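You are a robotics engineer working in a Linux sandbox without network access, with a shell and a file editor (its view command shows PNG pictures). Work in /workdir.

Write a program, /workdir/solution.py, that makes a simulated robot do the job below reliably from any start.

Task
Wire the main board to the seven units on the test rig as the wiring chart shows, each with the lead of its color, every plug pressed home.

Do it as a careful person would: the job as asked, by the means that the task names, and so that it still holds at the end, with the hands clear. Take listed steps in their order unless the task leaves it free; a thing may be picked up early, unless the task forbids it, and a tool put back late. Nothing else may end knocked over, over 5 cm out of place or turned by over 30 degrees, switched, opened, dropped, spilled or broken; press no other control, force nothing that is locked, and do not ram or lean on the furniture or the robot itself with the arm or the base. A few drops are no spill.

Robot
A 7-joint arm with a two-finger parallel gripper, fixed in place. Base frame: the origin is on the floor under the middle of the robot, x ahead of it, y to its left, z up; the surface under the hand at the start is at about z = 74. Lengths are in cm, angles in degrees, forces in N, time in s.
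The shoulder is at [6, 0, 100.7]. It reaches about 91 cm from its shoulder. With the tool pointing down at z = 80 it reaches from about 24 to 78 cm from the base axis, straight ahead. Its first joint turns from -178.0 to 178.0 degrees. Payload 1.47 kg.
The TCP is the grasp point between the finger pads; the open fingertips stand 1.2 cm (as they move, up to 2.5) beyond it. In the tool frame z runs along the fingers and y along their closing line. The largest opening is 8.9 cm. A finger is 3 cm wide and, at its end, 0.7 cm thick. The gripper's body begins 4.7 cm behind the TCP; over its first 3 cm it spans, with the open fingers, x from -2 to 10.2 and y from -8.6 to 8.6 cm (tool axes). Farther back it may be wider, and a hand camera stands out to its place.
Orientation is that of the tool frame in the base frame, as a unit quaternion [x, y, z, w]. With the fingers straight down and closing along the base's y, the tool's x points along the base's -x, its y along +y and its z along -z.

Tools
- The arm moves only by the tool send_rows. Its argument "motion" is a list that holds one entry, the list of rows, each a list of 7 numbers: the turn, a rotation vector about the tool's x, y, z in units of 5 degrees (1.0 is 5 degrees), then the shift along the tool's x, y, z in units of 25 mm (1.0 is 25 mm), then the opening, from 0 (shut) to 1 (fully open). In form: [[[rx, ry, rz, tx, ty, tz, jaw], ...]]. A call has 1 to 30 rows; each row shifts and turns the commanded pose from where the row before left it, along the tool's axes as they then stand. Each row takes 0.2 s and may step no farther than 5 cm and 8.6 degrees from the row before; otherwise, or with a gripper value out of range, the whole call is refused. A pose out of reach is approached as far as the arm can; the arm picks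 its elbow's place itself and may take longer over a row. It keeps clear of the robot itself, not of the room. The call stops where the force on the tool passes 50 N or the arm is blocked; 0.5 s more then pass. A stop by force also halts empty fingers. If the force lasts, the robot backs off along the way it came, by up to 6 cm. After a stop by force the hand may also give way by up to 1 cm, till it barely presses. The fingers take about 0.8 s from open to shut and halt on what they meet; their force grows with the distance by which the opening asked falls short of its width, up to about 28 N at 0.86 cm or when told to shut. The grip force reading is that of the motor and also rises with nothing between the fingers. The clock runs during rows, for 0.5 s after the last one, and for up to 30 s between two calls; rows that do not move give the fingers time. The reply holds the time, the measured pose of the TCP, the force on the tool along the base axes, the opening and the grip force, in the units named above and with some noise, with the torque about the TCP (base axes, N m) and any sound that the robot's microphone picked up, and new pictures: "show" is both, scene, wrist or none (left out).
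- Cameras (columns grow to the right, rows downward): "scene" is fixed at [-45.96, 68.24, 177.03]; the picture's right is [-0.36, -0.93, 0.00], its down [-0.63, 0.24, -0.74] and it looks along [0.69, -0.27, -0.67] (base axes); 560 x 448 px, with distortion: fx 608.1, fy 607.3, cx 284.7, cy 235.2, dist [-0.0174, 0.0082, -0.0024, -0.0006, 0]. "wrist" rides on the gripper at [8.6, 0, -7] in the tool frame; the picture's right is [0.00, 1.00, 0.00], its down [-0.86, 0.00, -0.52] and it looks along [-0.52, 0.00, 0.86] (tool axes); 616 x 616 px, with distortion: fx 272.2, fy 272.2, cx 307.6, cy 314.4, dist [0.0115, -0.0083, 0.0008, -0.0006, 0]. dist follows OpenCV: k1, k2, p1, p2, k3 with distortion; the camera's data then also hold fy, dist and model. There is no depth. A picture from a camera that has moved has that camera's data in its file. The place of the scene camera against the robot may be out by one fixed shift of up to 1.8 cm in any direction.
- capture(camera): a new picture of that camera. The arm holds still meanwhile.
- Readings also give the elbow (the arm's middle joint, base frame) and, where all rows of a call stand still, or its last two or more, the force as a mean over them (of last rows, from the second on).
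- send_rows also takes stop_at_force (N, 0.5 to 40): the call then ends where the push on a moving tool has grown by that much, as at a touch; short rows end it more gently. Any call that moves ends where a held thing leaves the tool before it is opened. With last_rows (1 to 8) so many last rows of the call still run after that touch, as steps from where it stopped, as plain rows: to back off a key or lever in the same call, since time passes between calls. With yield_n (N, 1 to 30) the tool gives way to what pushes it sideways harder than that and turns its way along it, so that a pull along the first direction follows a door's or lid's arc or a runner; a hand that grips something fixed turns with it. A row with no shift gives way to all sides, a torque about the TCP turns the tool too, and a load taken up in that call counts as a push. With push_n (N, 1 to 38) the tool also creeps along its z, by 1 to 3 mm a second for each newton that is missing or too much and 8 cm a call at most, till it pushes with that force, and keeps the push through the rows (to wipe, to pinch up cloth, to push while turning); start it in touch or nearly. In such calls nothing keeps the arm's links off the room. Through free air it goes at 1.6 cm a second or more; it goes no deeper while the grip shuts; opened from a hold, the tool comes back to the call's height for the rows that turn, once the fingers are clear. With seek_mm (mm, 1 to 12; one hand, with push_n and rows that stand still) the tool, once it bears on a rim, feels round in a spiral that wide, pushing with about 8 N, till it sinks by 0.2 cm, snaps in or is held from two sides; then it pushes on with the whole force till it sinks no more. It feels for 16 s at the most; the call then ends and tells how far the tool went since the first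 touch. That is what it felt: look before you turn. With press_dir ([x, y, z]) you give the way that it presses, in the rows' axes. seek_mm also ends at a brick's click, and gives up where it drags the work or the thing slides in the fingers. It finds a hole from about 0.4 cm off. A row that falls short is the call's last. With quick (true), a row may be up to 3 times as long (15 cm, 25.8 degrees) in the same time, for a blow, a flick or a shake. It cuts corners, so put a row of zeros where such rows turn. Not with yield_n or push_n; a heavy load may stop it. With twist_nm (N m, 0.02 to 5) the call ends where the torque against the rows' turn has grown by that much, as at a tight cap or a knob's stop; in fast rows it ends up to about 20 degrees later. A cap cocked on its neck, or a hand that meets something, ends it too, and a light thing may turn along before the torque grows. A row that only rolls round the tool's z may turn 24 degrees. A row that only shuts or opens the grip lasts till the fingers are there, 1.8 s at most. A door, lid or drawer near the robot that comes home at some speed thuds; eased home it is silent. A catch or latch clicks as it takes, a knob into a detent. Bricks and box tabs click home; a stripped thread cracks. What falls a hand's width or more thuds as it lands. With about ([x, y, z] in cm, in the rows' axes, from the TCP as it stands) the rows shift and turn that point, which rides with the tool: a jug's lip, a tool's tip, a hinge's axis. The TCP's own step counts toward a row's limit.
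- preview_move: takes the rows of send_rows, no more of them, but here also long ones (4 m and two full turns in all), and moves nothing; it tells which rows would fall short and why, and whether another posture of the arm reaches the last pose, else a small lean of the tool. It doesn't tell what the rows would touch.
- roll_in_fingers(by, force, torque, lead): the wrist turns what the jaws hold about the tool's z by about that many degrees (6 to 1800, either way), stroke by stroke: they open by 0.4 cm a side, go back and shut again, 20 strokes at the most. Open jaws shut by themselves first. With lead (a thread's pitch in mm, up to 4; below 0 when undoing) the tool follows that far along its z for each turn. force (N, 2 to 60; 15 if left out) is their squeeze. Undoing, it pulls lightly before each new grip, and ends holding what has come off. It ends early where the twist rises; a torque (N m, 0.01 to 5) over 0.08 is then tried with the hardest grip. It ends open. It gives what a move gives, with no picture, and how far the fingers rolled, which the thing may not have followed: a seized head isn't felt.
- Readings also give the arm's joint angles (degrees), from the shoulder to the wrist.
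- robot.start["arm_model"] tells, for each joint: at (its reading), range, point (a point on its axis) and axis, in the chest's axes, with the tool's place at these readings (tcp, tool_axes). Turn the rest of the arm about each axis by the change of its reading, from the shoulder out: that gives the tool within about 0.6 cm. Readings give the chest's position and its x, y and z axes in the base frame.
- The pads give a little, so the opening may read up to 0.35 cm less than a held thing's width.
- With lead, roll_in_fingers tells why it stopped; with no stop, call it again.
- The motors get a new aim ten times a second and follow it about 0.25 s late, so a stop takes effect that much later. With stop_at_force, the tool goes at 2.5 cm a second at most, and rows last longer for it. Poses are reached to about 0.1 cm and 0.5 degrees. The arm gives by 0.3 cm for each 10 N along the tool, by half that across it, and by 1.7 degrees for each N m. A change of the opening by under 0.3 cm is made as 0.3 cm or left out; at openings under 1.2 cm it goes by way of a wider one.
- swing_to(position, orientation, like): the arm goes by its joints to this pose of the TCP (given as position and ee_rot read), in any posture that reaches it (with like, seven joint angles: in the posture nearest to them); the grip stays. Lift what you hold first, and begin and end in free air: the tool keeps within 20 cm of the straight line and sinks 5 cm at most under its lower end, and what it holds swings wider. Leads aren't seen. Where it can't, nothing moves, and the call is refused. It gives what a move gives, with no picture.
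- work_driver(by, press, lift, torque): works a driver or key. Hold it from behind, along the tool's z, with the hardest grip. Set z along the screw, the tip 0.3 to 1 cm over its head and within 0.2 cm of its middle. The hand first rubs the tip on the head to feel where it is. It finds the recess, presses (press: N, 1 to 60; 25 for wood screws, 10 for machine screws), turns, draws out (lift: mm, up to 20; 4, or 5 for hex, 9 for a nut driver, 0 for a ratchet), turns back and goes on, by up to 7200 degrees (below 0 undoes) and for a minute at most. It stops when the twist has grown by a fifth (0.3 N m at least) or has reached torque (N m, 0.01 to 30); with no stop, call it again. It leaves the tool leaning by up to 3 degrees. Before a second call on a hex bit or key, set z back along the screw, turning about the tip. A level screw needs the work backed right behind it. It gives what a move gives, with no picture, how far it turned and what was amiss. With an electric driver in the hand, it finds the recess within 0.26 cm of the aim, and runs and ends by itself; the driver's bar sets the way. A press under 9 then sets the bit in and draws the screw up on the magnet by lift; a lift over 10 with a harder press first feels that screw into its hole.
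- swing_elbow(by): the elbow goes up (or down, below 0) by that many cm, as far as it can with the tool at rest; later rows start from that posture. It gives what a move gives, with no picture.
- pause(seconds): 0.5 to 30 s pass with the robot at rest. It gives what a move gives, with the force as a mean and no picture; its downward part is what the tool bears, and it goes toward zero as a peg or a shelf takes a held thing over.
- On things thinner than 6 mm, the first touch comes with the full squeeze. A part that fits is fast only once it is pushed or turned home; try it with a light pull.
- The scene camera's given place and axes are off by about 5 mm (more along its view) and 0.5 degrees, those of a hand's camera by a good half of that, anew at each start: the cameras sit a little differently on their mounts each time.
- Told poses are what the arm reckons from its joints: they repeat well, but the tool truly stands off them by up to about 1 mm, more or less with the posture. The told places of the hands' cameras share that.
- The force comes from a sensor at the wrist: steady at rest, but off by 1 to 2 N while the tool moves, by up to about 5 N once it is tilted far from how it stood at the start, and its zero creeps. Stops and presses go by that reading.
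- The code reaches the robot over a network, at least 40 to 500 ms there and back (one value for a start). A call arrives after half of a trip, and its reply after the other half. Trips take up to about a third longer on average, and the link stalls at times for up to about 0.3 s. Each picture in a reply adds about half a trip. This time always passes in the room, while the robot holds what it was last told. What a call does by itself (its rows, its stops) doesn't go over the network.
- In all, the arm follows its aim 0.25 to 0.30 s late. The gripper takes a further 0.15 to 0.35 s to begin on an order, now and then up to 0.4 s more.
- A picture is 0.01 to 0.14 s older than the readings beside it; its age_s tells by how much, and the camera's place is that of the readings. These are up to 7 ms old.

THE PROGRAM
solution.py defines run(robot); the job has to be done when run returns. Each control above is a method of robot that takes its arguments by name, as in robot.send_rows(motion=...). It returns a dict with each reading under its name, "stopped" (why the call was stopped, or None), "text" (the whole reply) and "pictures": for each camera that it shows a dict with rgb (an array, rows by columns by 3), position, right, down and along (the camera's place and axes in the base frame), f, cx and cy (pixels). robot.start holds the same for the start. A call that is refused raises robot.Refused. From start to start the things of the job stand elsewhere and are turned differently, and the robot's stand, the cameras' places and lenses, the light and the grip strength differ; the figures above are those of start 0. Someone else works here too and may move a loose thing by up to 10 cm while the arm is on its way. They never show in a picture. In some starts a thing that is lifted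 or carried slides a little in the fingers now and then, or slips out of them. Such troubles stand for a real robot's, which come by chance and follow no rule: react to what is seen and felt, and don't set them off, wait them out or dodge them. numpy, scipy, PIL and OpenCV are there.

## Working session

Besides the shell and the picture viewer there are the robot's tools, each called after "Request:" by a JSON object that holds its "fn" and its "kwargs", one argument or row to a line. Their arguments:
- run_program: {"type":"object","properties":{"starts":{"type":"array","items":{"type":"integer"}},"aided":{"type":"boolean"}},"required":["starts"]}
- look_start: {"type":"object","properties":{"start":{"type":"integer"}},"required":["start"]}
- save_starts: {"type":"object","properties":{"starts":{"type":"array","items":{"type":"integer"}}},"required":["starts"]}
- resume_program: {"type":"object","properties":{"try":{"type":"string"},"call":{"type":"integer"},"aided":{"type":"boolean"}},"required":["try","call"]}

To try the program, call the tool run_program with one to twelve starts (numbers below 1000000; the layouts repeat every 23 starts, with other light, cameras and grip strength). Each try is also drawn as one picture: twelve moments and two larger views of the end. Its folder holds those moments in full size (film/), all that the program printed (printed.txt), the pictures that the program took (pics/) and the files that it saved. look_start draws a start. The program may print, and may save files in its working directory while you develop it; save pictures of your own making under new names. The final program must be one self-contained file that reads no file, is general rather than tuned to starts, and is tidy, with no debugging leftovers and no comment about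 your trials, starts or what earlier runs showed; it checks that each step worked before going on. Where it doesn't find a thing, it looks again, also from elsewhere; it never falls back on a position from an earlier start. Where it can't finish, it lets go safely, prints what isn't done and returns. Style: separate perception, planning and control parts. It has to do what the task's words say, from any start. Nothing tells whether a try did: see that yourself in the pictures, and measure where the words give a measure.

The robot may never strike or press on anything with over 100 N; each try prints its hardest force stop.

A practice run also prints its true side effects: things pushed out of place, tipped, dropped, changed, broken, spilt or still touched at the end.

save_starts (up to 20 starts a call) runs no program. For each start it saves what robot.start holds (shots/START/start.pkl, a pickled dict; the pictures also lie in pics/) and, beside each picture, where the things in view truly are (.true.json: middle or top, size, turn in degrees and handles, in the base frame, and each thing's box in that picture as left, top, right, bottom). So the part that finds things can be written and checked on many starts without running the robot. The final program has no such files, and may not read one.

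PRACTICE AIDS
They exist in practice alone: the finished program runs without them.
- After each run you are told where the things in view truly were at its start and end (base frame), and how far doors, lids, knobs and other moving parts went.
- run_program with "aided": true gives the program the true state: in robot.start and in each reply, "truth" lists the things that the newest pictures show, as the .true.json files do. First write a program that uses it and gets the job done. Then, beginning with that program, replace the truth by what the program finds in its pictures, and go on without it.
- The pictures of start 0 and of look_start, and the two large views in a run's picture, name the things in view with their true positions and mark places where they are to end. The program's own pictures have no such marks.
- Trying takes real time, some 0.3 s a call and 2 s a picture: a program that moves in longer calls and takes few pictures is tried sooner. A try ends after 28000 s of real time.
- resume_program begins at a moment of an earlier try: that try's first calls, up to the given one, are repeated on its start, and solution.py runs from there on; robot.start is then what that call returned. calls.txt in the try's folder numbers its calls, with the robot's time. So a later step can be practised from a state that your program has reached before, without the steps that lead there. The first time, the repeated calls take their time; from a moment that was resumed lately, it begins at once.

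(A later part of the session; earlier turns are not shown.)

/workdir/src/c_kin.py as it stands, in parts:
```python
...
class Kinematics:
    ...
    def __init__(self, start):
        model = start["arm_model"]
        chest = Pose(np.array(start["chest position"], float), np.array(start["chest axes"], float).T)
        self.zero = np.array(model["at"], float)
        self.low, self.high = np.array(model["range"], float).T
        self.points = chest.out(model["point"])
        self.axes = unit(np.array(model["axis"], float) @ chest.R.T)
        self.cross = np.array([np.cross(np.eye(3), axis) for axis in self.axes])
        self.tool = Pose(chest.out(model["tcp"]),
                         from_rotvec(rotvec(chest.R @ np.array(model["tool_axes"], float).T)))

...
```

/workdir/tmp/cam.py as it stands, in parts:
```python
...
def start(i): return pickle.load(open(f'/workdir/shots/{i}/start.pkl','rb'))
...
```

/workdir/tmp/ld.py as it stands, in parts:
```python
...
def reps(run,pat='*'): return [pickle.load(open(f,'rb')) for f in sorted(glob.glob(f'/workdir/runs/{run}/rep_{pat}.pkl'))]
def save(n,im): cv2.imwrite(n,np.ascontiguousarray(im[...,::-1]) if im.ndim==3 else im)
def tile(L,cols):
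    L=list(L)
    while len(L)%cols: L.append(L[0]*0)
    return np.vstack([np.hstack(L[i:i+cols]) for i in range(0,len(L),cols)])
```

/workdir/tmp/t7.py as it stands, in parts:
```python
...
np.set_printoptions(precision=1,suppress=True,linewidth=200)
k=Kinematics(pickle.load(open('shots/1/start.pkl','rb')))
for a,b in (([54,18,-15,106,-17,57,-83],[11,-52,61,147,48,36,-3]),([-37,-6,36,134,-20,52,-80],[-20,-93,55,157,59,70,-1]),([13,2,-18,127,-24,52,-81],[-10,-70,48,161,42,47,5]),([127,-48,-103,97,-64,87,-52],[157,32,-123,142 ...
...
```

```bash
cd /workdir; cat tmp/x_common.py tmp/e3.py tmp/e4.py tmp/ld.py tmp/mont.py tmp/t4.py
```

```text
import pickle,time
np.set_printoptions(precision=2,suppress=True,linewidth=200)
RIG=Pose(np.array([45.08,-14.28,74.0]),turn(UP,-90))
def mkroom(rig):
    room=Room(74.0)
    room.put('plate',rig,[-22.8,-7.2,0],[22.8,14.3,2.2]); room.put('sock',rig,[-22.3,-1.4,0],[22.3,14,4.2])
    room.put('chart',rig@Pose(np.array([0,15.5,0]),turn([1,0,0],-22)),[-20,0,0],[20,20,34])
    room.put('wall',rig,[-100,44,0],[100,60,80])
    return room
def hold(alpha,half,c1a=0.8):
    R=turn([0,1,0],alpha-90)
    return Pose(np.array([-half+0.2,0,-2.4+c1a])+1.5*R[:,0]-2.45*R[:,2],R)
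def tplugs(a,col):
    return [t for t in a.reply.get('truth',[]) if t['name']==col+' plug']
def rep(a,tag,col=None):
    s=''
    if col: s=[(RIG.into(t['centre']).round(1).tolist(),t['yaw'],t['tilt']) for t in tplugs(a,col)]
    print(tag,'t',a.reply['time'],'p',RIG.into(a.pose.p),'F',a.force,'w',a.width,'q',a.q.round(),(a.reply['stopped'] or '')[:200],s)
    if a.reply.get('pictures'):
        rep.n=getattr(rep,'n',0)+1; pickle.dump(a.reply,open(f'rep_{rep.n:03d}_{tag}.pkl','wb'))
def transit(a,pl,way):
    q,m=pl.best_start(a.q,way); sm=pl.swing_margin(a.q,q[None])
    print('plan',q.round(),m,'swing',sm)
    if sm[0]<0:
        a.move([Pose(np.r_[a.pose.p[:2]*40/np.linalg.norm(a.pose.p[:2]),105],a.pose.R)]); print(pl.swing_margin(a.q,q[None]))
    t=a.reply['time']; dq=np.abs(q-a.q).max(); a.swing(way[0],q); print('swung',a.q-q,a.reply['time']-t,dq,a.reply['stopped'])
def socket(u,v,z,lean): return Pose(RIG.out([u,v,z]),RIG.R@axes(-UP,level(lean)))
def run(robot):
    a=Arm(robot); pl=Planner(Kinematics(robot.start),mkroom(RIG)); al=62
    for col,c,head,half,uj,s in (('purple',[65.2,-57.1],-5,0.6,-3.6,-1),('red',[63.9,-46.3],4,0.7,-7.2,-1)):
        A=level(head); plug=Pose(np.r_[c,74+half]+1.3*A,axes(A,UP)); H=hold(al,half); g=plug@H
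        S=socket(uj,0,3.72,90-90*s)
        flat=RIG.R@axes(level(90-90*s),UP)
        B=np.array([uj-s*15,-13,0])
        way=[g.moved([0,0,14]),g.moved([0,0,4]),g,g.moved([0,0,8]),
             Pose(RIG.out([25,-5,32]),axes(A,UP)@turn([0,1,0],-40))@H,
             Pose(RIG.out(B+[0,0,30]),flat@turn([0,1,0],-50))@H,
             Pose(RIG.out(B+[s*5,3,20]),flat@turn([0,1,0],-60))@H,
             S.moved([0,0,6])@H,S.moved([0,0,1.2])@H,S@H]
        a.opening=3.2
        transit(a,pl,way)
        a.move(way[1:3],step=3); rep(a,'down')
        a.jaws(0,show='wrist'); rep(a,'grip',col)
        a.move(way[3:6],show='scene'); rep(a,'carry',col)
        a.move(way[6:8],show='scene'); rep(a,'lay',col)
        a.move(way[8:9],step=2,show='both',rest=2); rep(a,'pre',col)
        a.move([way[9]],step=0.2,stop_at_force=3,show='wrist'); rep(a,'touch',col)
        d=H.R.T@UP
        a.send([np.zeros(6)]*3,push_n=25,seek_mm=4,press_dir=d.tolist(),show='wrist'); rep(a,'seek',col); print(a.reply['text'][-600:])
        a.jaws(half*2+1.4,show='scene'); rep(a,'open',col)
        a.move([a.pose.moved(-a.pose.R[:,2]*6),a.pose.moved(-a.pose.R[:,2]*12+[0,0,8])],show='scene'); rep(a,'back',col)
        v=Pose(RIG.out(B*[0.7,0.7,0]+[0,-3,22]),RIG.R@axes(-UP,level(90)))
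        a.move([a.pose.moved([0,0,5])]); transit(a,pl,[v,v]); a.send([np.zeros(6)],show='both'); rep(a,'look',col)
CAM=Pose(np.array([8.6,0,-7.]),np.array([[0,1,0],[-0.856,0,-0.517],[-0.517,0,0.856]]).T)
def gaze(target,dist,side,tilt,above=15):
    """side: heading of camera side; tilt: ray from vertical, positive = camera stands out toward side"""
    d=level(side); ray=-UP*np.cos(np.radians(tilt))-d*np.sin(np.radians(tilt))
    t=np.radians(tilt+above-31.1); z=-UP*np.cos(t)-d*np.sin(t); R=axes(z,d)
    return Pose(target-dist*ray-R@CAM.p,R)
def run(robot):
    a=Arm(robot)
    rig=locate_board(View(robot.start['pictures']['scene']),74) or locate_board(View(robot.start['pictures']['wrist']),74)
    global RIG; RIG=rig
    pl=Planner(Kinematics(robot.start),mkroom(rig)); h=heading(rig.R[:,0])
    for tag,t,d,side,tilt in (('top',[0,3,3.7],24,90,-12),('L',[-5,3,3.7],21,180,35),('left',[-34,4,0],39,90,-20),('chart',[0,22,14],32,90,-50),('right',[34,4,0],39,90,-20),('R',[5,3,3.7],21,0,35),('F',[0,3,3.7],21,-90,25)):
        v=gaze(rig.out(t),d,h+side,tilt)
        transit(a,pl,[v,v]); a.reply['pictures']=robot.capture(camera='wrist')['pictures']; rep(a,tag)
    print(robot.capture(camera='scene').keys())
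import glob,pickle,json,time
for _f in sorted(glob.glob('/workdir/src/[abc]*.py')): exec(open(_f).read())
np.set_printoptions(precision=2,suppress=True,linewidth=200)
def reps(run,pat='*'): return [pickle.load(open(f,'rb')) for f in sorted(glob.glob(f'/workdir/runs/{run}/rep_{pat}.pkl'))]
def save(n,im): cv2.imwrite(n,np.ascontiguousarray(im[...,::-1]) if im.ndim==3 else im)
def tile(L,cols):
    L=list(L)
    while len(L)%cols: L.append(L[0]*0)
    return np.vstack([np.hstack(L[i:i+cols]) for i in range(0,len(L),cols)])
import sys, cv2, numpy as np
out=sys.argv[1]; cols=int(sys.argv[2]); sc=float(sys.argv[3]); fs=sys.argv[4:]
ims=[cv2.imread(f) for f in fs]
h=max(i.shape[0] for i in ims); w=max(i.shape[1] for i in ims)
L=[]
for f,i in zip(fs,ims):
    c=np.zeros((h,w,3),np.uint8); c[:i.shape[0],:i.shape[1]]=i
    c=cv2.resize(c,None,fx=sc,fy=sc,interpolation=cv2.INTER_CUBIC if sc>1 else cv2.INTER_AREA)
    cv2.putText(c,f.split('/')[-1][:-4],(3,14),0,0.45,(0,255,255),1); L.append(c)
while len(L)%cols: L.append(L[0]*0)
cv2.imwrite(out,np.vstack([np.hstack(L[i:i+cols]) for i in range(0,len(L),cols)]))
import sys,glob,pickle,cv2,numpy as np
run=sys.argv[1]; out=sys.argv[2]; cols=int(sys.argv[3]); L=[]
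for spec in sys.argv[4:]:
    n,c=spec[:-1],spec[-1]
    f=glob.glob(f'{run}/rep_{int(n):03d}*')[0]; r=pickle.load(open(f,'rb'))
    im=r['pictures']['scene' if c=='s' else 'wrist']['rgb'][...,::-1]
    if c=='s': im=im[60:400,60:400]
    if c=='z': im=im[220:480,180:440]
    im=cv2.resize(im,(500,500),interpolation=cv2.INTER_CUBIC); cv2.putText(im,f.split('/')[-1],(3,14),0,0.5,(0,255,255),1); L.append(im)
while len(L)%cols: L.append(L[0]*0)
cv2.imwrite(out,np.vstack([np.hstack(L[i:i+cols]) for i in range(0,len(L),cols)]))
```

```bash
cd /workdir; ls runs/004_start1 runs/005_start11; python tmp/t4.py runs/005_start11 tmp/a.png 3 1w 2w 3w 4w 5w 7w; python tmp/t4.py runs/004_start1 tmp/b.png 3 2w 5w 5s 10w 10s 20w
```

```text
runs/004_start1:
calls.txt
film
film.png
pics
printed.txt
rep_001_grip.pkl
rep_002_carry.pkl
rep_003_lay.pkl
rep_004_pre.pkl
rep_005_touch.pkl
rep_006_seek.pkl
rep_007_open.pkl
rep_008_back.pkl
rep_009_look.pkl
rep_010_grip.pkl
rep_011_carry.pkl
rep_012_lay.pkl
rep_013_pre.pkl
rep_014_touch.pkl
rep_015_seek.pkl
rep_016_open.pkl
rep_017_back.pkl
rep_018_look.pkl
solution.py

runs/005_start11:
calls.txt
film
film.png
pics
printed.txt
rep_001_top.pkl
rep_002_L.pkl
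rep_003_left.pkl
rep_004_chart.pkl
rep_005_right.pkl
rep_006_R.pkl
rep_007_F.pkl
solution.pyTraceback (most recent call last):
  File "/workdir/tmp/t4.py", line 6, in <module>
    im=r['pictures']['scene' if c=='s' else 'wrist']['rgb'][...,::-1]
       ~~~~~~~~~~~~~^^^^^^^^^^^^^^^^^^^^^^^^^^^^^^^^
KeyError: 'wrist'
```

View /workdir/tmp/a.png

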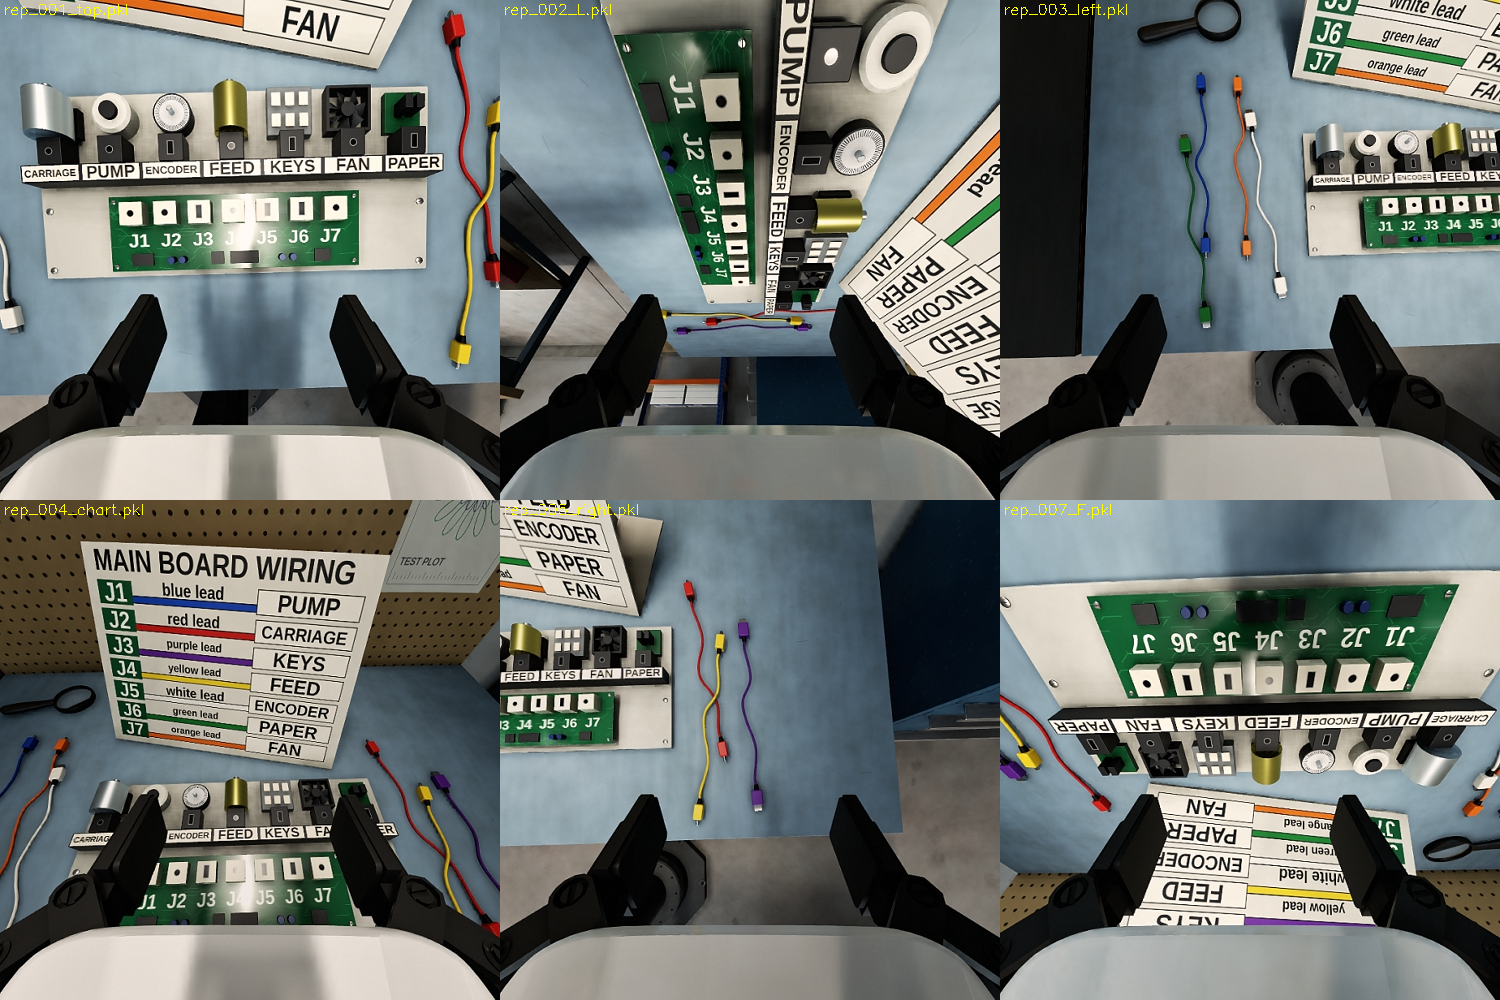

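View /workdir/tmp/b.png

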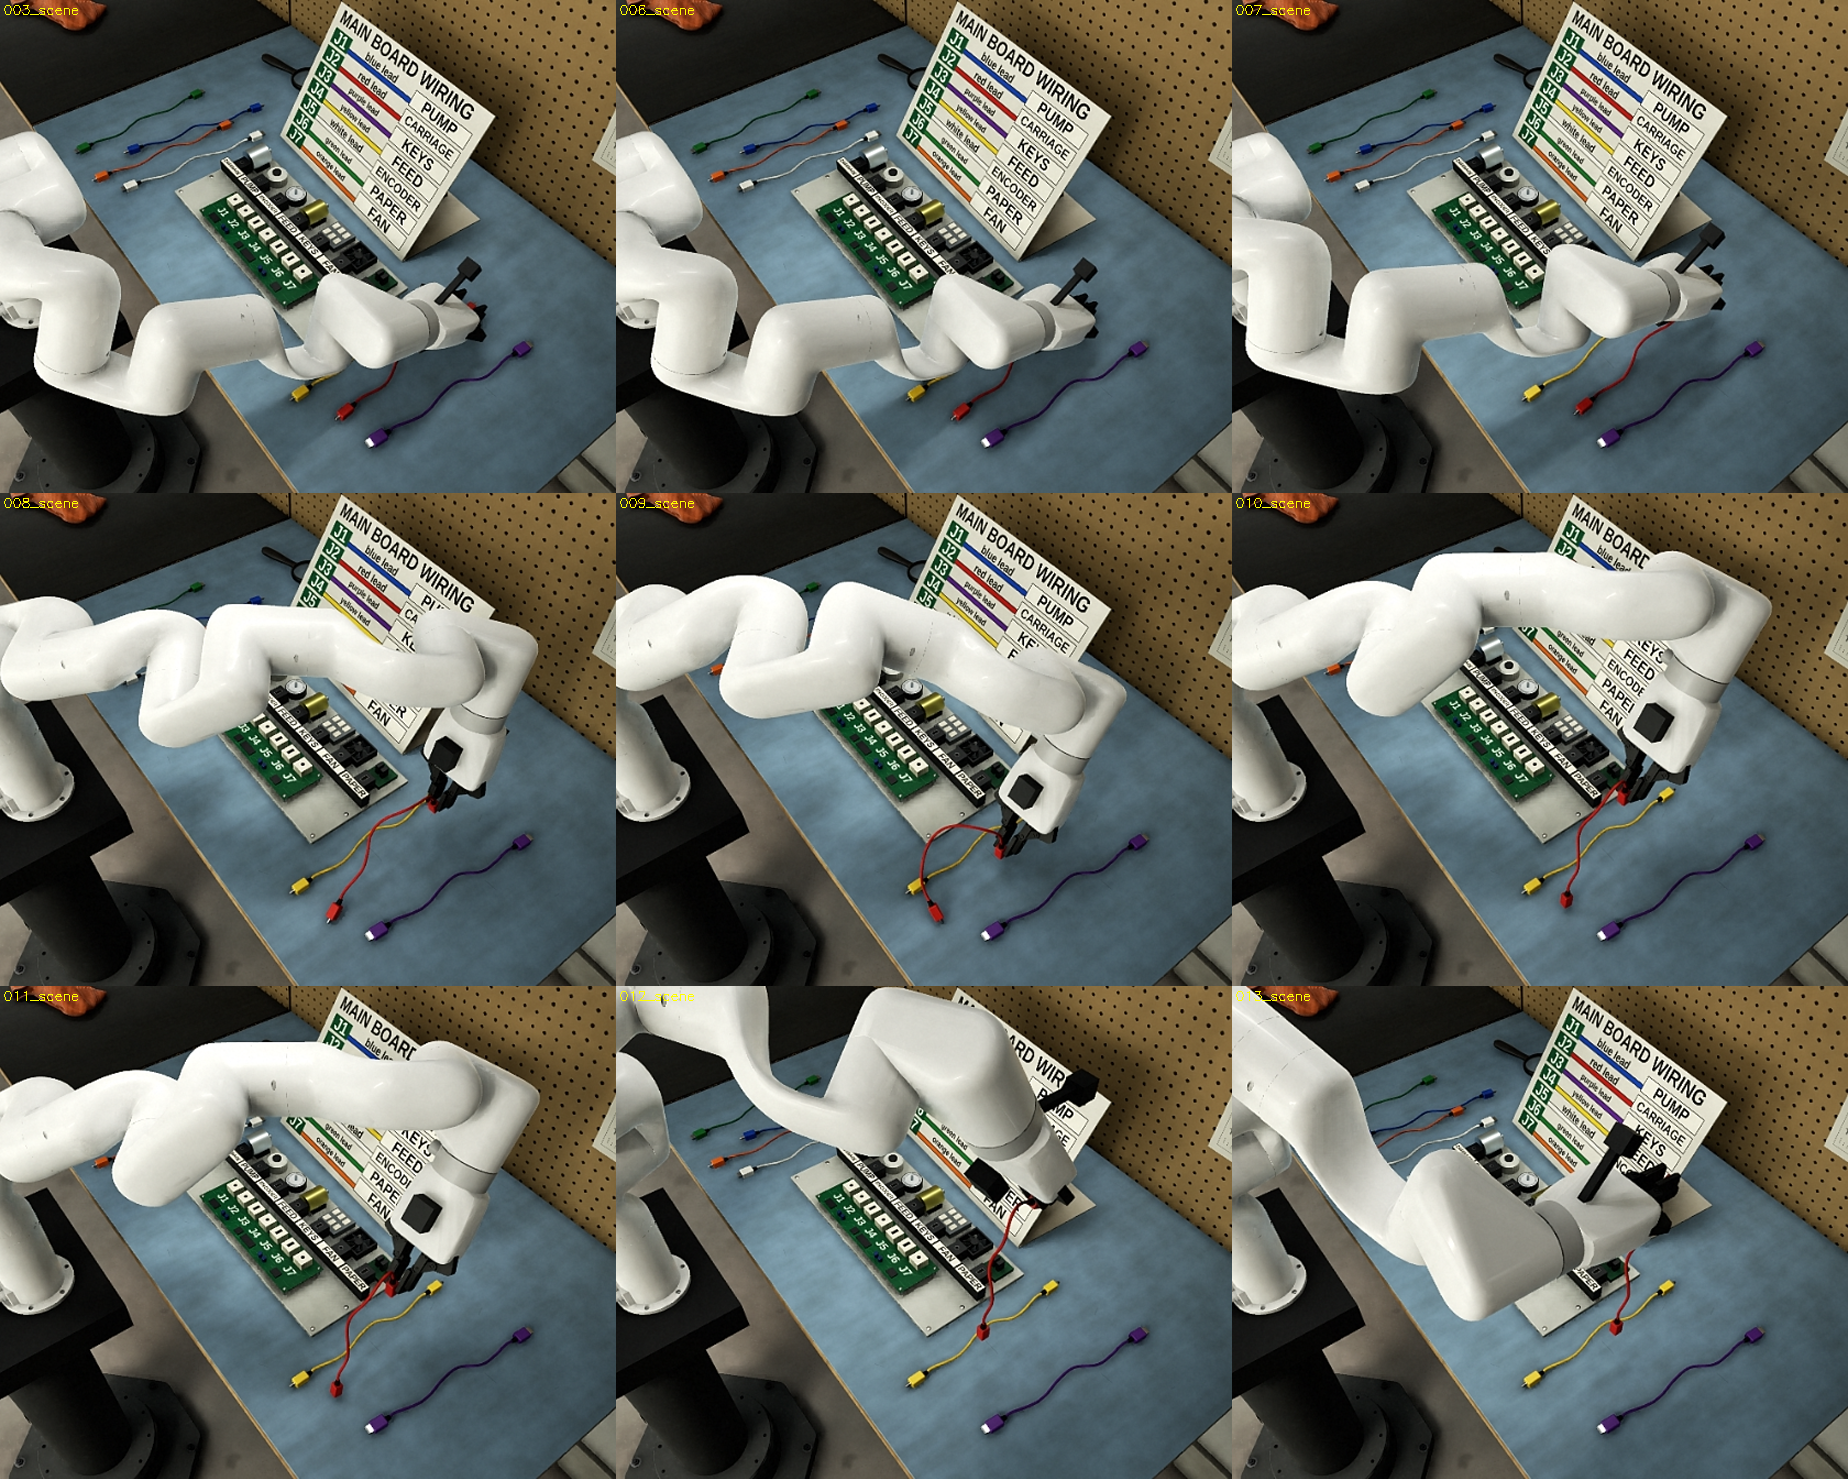

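View /workdir/start0/pics/000_scene.png

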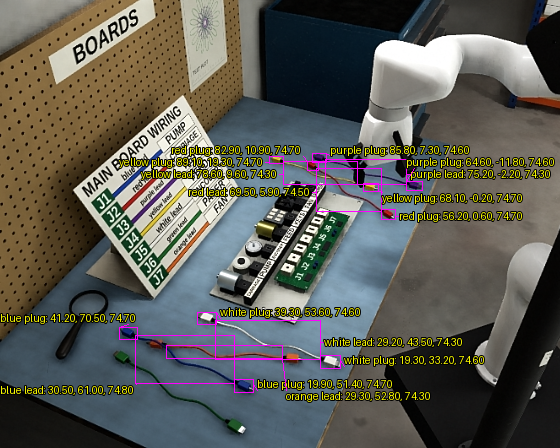

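```bash
cd /workdir; python tmp/t4.py runs/004_start1 tmp/b.png 3 1w 4w 4s 9w 18w 18s; cat runs/004_start1/printed.txt | cut -c1-330 | head -60
```

```text
plan [  99.  -66. -127.   70.   18.   20.  -79.] 4.216704328455393 swing [-1.55]
[-1.71]
swung [-0.09 -0.23  0.27 -0.24 -0.86  0.18  0.66] 2.4 77.87002463416464 None
down t 6.1 p [42.7  18.39  2.62] F [-0.3  0.   0.4] w 3.15 q [ 102.  -84. -125.   62.   15.   17.  -90.]  
grip t 7.6 p [42.69 18.4   2.65] F [-0.2  0.   0.9] w 1.8 q [ 102.  -84. -125.   62.   15.   17.  -90.]  [([40.3, -8.4, 0.6], -95.0, 90), ([42.9, 20.1, 0.6], -96.0, 90)]
carry t 13.1 p [ 11.71 -13.01  33.56] F [ 0.  -0.2 -0.4] w 1.8 q [  83.   19. -141.  112.   18.   93. -151.]  [([21.5, -15.4, 10.3], 2.0, 7), ([12.1, -13.0, 30.9], -1.0, 41)]
lay t 15.6 p [-5.68 -0.02 12.77] F [-0.3 -0.3  0.2] w 1.8 q [  93.   52.  -94.  142.   33.   47. -116.]  [([6.7, -12.9, 1.4], -33.0, 63), ([-3.7, 0.0, 11.0], 0.0, 1)]
pre t 17.5 p [-5.71 -0.09  7.96] F [-0.2 -0.1 -0.1] w 1.8 q [  88.   50.  -84.  143.   37.   39. -115.]  [([7.2, -12.7, 1.1], -17.0, 80), ([-3.7, -0.1, 6.2], 0.0, 1)]
touch t 19.4 p [-5.77  0.03  7.62] F [-0.1  0.1  0.4] w 1.8 q [  87.   50.  -83.  143.   37.   38. -115.] stopped in row 4: the force on the tool changed by as much as was asked; the commanded pose now lies on the row's line, as far along as the tool got [([7.2, -12.7, 1.1], -17.0, 80), ([-3.7, 0.0, 5.9], 0.0, 1)]
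seek t 30.7 p [-6.07 -0.37  6.56] F [-0.3  0.   1.6] w 1.8 q [  87.   52.  -80.  144.   35.   37. -110.] stopped in row 3: it sank and bears again, or is held from two sides; the commanded pose is now the measured one [([7.2, -12.8, 1.1], -18.0, 80), ([-4.0, -0.4, 5.0], -1.0, 2)]
1, 80.56]
ee_rot: [0.685, 0.677, -0.191, 0.189]
ft_force: [-0.3, 0.0, 1.6]
mean force: [-0.39, 0.59, 8.89]
wrist_torque: [0.0, -0.03, -0.01]
width: 1.8
gripper_force: 27.4
joint angles: [87.3, 51.9, -80.1, 143.5, 35.1, 37.0, -110.2]
elbow: [12.3, 23.41, 118.1]
joints allow a turn about the tool's z of: [310.0, -120.0]
the tool went since the first touch: [-0.4, 0.32, -1.03]
chest position: [0.0, 0.01, 100.7]
chest axes: [[1.0, 0.0, 0.0], [0.0, 1.0, 0.0], [0.0, 0.0, 1.0]]
heard: snap
stopped in row 3: it sank and bears again, or is held from two sides; the commanded pose is now the measured one
open t 32.4 p [-6.08 -0.37  6.56] F [ 0.  -0.4  0.3] w 2.61 q [  87.   52.  -80.  144.   35.   37. -110.]  [([7.2, -12.8, 1.1], -18.0, 80), ([-4.0, -0.4, 5.0], -1.0, 2)]
back t 34.3 p [-12.28  -0.24  24.83] F [-0.1  0.  -0.3] w 2.61 q [ 107.   55. -110.  130.   21.   69. -109.]  [([7.2, -12.8, 1.1], -18.0, 80), ([-4.0, -0.4, 5.0], -1.0, 2)]
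plan [  73.   45. -125.  138.   37.   75.  -72.] 9.999999999999993 swing [13.66]
swung [-0.08  0.02 -0.09  0.08  0.29  0.07 -0.13] 1.6999999999999957 38.03317097730887 None
look t 38.3 p [  8.01 -12.12  21.98] F [0.3 0.  0.3] w 2.61 q [  73.   45. -125.  138.   37.   75.  -72.]  [([7.2, -12.8, 1.1], -18.0, 80), ([-4.0, -0.4, 5.0], -1.0, 2)]
plan [  98.  -49. -133.   92.   52.   23. -106.] 4.216698470808822 swing [6.2]
swung [-1.65 -1.39  2.63  0.41 -2.7  -1.5   1.1 ] 3.1000000000000014 93.71205716734185 None
down t 43.4 p [32.25 16.98  2.68] F [-0.1 -0.4  0.4] w 3.21 q [  98.  -69. -130.   86.   49.   16. -119.]  
grip t 45.2 p [32.19 16.92  2.63] F [-0.1 -0.5  0.1] w 1.41 q [  98.  -69. -130.   86.   49.   16. -119.]  [([34.1, -9.7, 0.7], -77.0, 90), ([32.1, 18.8, 0.7], -86.0, 90)]
carry t 50.3 p [  8.45 -13.12  33.68] F [ 0.1 -0.4 -0.4] w 1.41 q [  96.   22. -151.  116.   17.   94. -148.]  [([15.5, -18.3, 10.2], -2.0, 13), ([8.7, -13.1, 31.0], 0.0, 41)]
lay t 53.0 p [-9.23 -0.01 12.76] F [ 0.1 -0.3  0. ] w 1.41 q [  98.   45.  -94.  141.   24.   47. -106.]  [([10.1, -7.5, 2.3], -6.0, 33), ([-7.3, 0.0, 10.8], 0.0, 1)]
pre t 54.9 p [-9.09  0.01  7.95] F [-0.2 -0.3 -0.2] w 1.41 q [  91.   46.  -84.  143.   28.   40. -104.]  [([11.1, -8.2, 1.5], -24.0, 54), ([-7.2, 0.0, 6.1], -1.0, 1)]
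touch t 56.5 p [-9.12  0.02  7.82] F [-0.1  0.1  0.4] w 1.41 q [  91.   46.  -83.  143.   28.   39. -104.] stopped in row 3: the force on the tool changed by as much as was asked; the commanded pose now lies on the row's line, as far along as the tool got [([11.1, -8.2, 1.5], -23.0, 54), ([-7.2, 0.0, 5.9], -1.0, 1)]
seek t 64.1 p [-9.46 -0.33  6.75] F [ 0.3 -0.8  0.6] w 1.41 q [  91.   48.  -80.  142.   27.   39. -100.] stopped in row 3: it sank and bears again, or is held from two sides; the commanded pose is now the measured one [([11.2, -8.2, 1.4], -21.0, 53), ([-7.5, -0.4, 5.0], -1.0, 0)]
0.75]
ee_rot: [0.685, 0.676, -0.197, 0.187]
ft_force: [0.3, -0.8, 0.6]
mean force: [-1.38, -0.09, 9.22]
wrist_torque: [0.03, 0.02, -0.04]
width: 1.41
gripper_force: 27.7
joint angles: [90.9, 47.9, -80.0, 142.4, 26.6, 39.2, -100.0]
elbow: [10.78, 22.4, 119.71]
joints allow a turn about the tool's z of: [300.0, -120.0]
the tool went since the first touch: [-0.37, 0.37, -1.06]
chest position: [0.0, 0.01, 100.7]
chest axes: [[1.0, 0.0, 0.0], [0.0, 1.0, 0.0], [0.0, 0.0, 1.0]]
heard: snap
stopped in row 3: it sank and bears again, or is held from two sides; the commanded pose is now the measured one
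open t 65.8 p [-9.47 -0.33  6.75] F [-0.2 -0.4  0. ] w 2.79 q [  91.   48.  -80.  142.   27.   39. -100.]  [([11.2, -8.2, 1.4], -21.0, 53), ([-7.5, -0.4, 5.0], -1.0, 1)]
back t 67.7 p [-15.64  -0.14  25.01] F [-0.3 -0.5 -0.2] w 2.79 q [ 110.   49. -109.  127.   16.   71. -100.]  [([11.2, -8.2, 1.4], -21.0, 53), ([-7.5, -0.4, 5.0], -1.0, 1)]
plan [  84.   43. -130.  141.   33.   73.  -66.] 9.99999999999999 swing [12.65]
swung [-0.76  0.7   0.33  0.14  0.86  0.29 -0.75] 1.7000000000000028 35.85373730465088 None
look t 71.7 p [  5.45 -12.1   22.  ] F [ 0.  -0.2  0.5] w 2.79 q [  84.   44. -130.  141.   34.   73.  -67.]  [([11.2, -8.2, 1.4], -21.0, 53), ([-7.5, -0.4, 5.0], -1.0, 1)]
```

View /workdir/tmp/b.png

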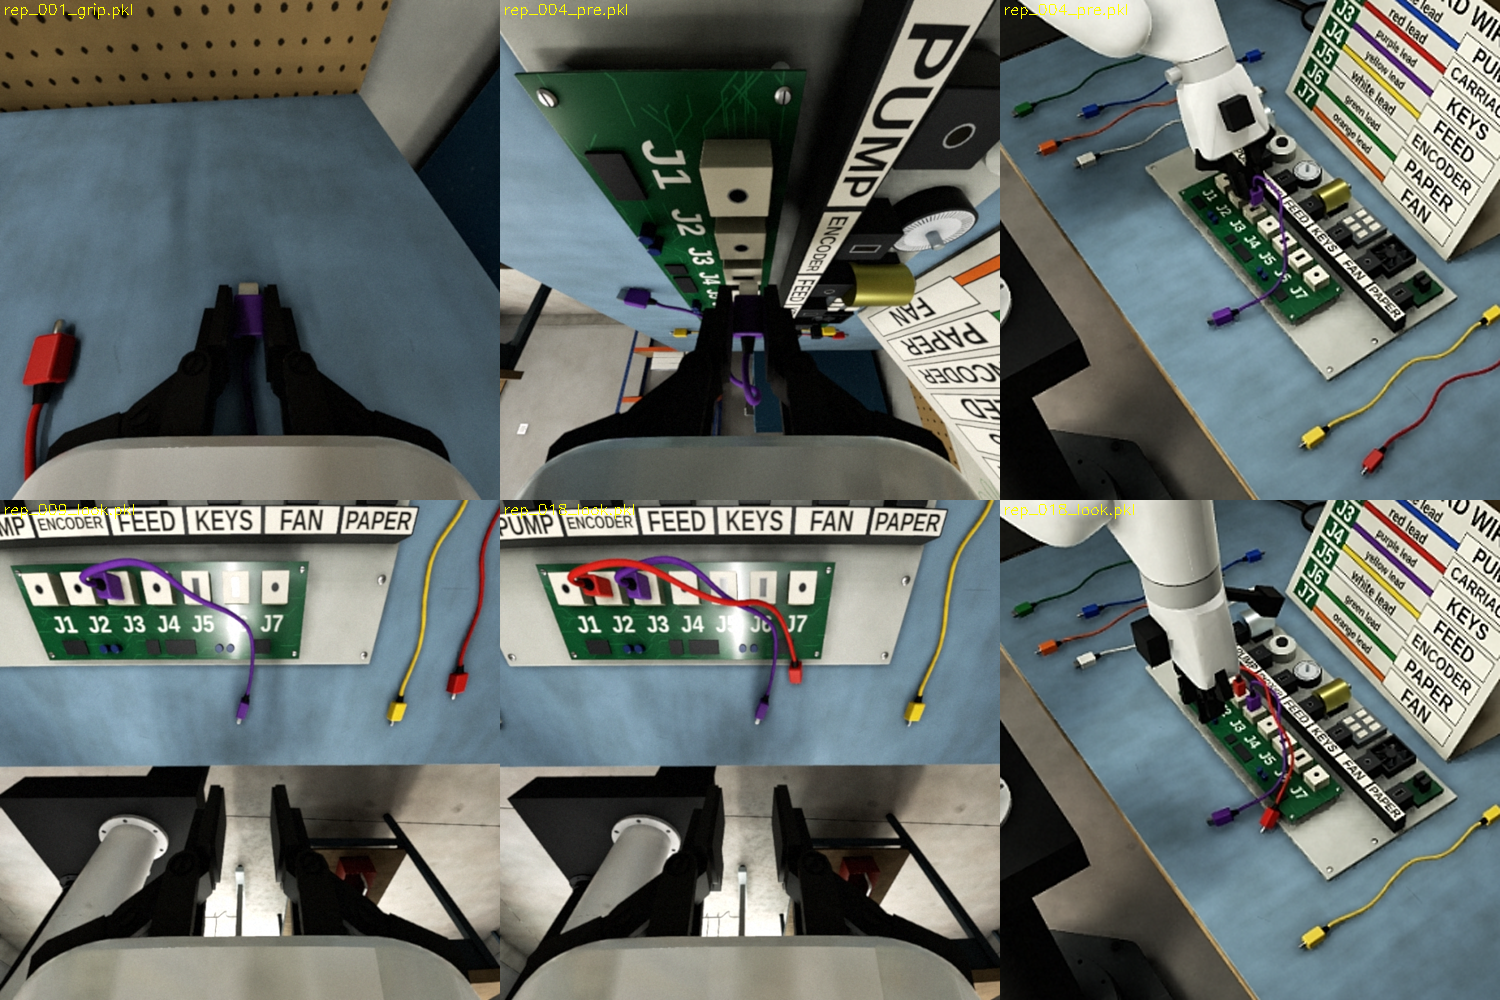

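```bash
cd /workdir; cat > tmp/t9.py <<'E'
exec(open('/workdir/tmp/ld.py').read())
R=reps('004_start1'); r=R[5]; print(r.keys()); print(r.get('heard')); print([t for t in r['truth'] if 'plug' in t['name']][:3])
s=pickle.load(open('shots/1/start.pkl','rb')); print(s['arm_model']['range'], s.keys())
R5=reps('005_start11')
def crop(r,c,row,h=45): 
    im=r['pictures']['wrist']['rgb']; im=cv2.copyMakeBorder(im,h,h,h,h,0); return cv2.resize(im[row:row+2*h,c:c+2*h],(360,360),interpolation=cv2.INTER_CUBIC)
L=[crop(R[0],62,445,60),crop(R[0],308,385),crop(R[3],165,367),crop(R[3],308,385),crop(R[17],322,255),crop(R[17],364,210),crop(R[17],511,262),crop(R5[0],567,432),crop(R5[0],15,392),crop(R5[2],345,352),crop(R5[2],300,130),crop(R5[2],253,305)]
save('tmp/a.png',tile(L,4))
E
python tmp/t9.py
```

```text
dict_keys(['stopped', 'text', 'time', 'position', 'ee_rot', 'ft_force', 'mean force', 'wrist_torque', 'width', 'gripper_force', 'joint angles', 'elbow', "joints allow a turn about the tool's z of", 'the tool went since the first touch', 'chest position', 'chest axes', 'heard', 'stopped in row 3', 'truth', 'pictures'])
snap
[{'name': 'red plug', 'centre': [35.4, -48.4, 74.7], 'size': [1.4, 1.4, 4.2], 'yaw': -77.0, 'tilt': 90, 'foot_top_z': [74.0, 75.4]}, {'name': 'red plug', 'centre': [63.9, -46.3, 74.7], 'size': [1.4, 1.4, 4.2], 'yaw': -85.0, 'tilt': 90, 'foot_top_z': [74.0, 75.4]}, {'name': 'blue plug', 'centre': [36.9, 24.9, 74.7], 'size': [1.4, 1.4, 4.2], 'yaw': -97.0, 'tilt': 90, 'foot_top_z': [74.0, 75.4]}]
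[[-175.0, 175.0], [-116.0, 118.0], [-175.0, 175.0], [-3.0, 181.0], [-175.0, 175.0], [-95.0, 178.0], [-175.0, 175.0]] dict_keys(['stopped', 'text', 'time', 'position', 'ee_rot', 'ft_force', 'wrist_torque', 'width', 'gripper_force', 'joint angles', 'elbow', 'chest position', 'chest axes', 'pictures', 'arm_model'])
```

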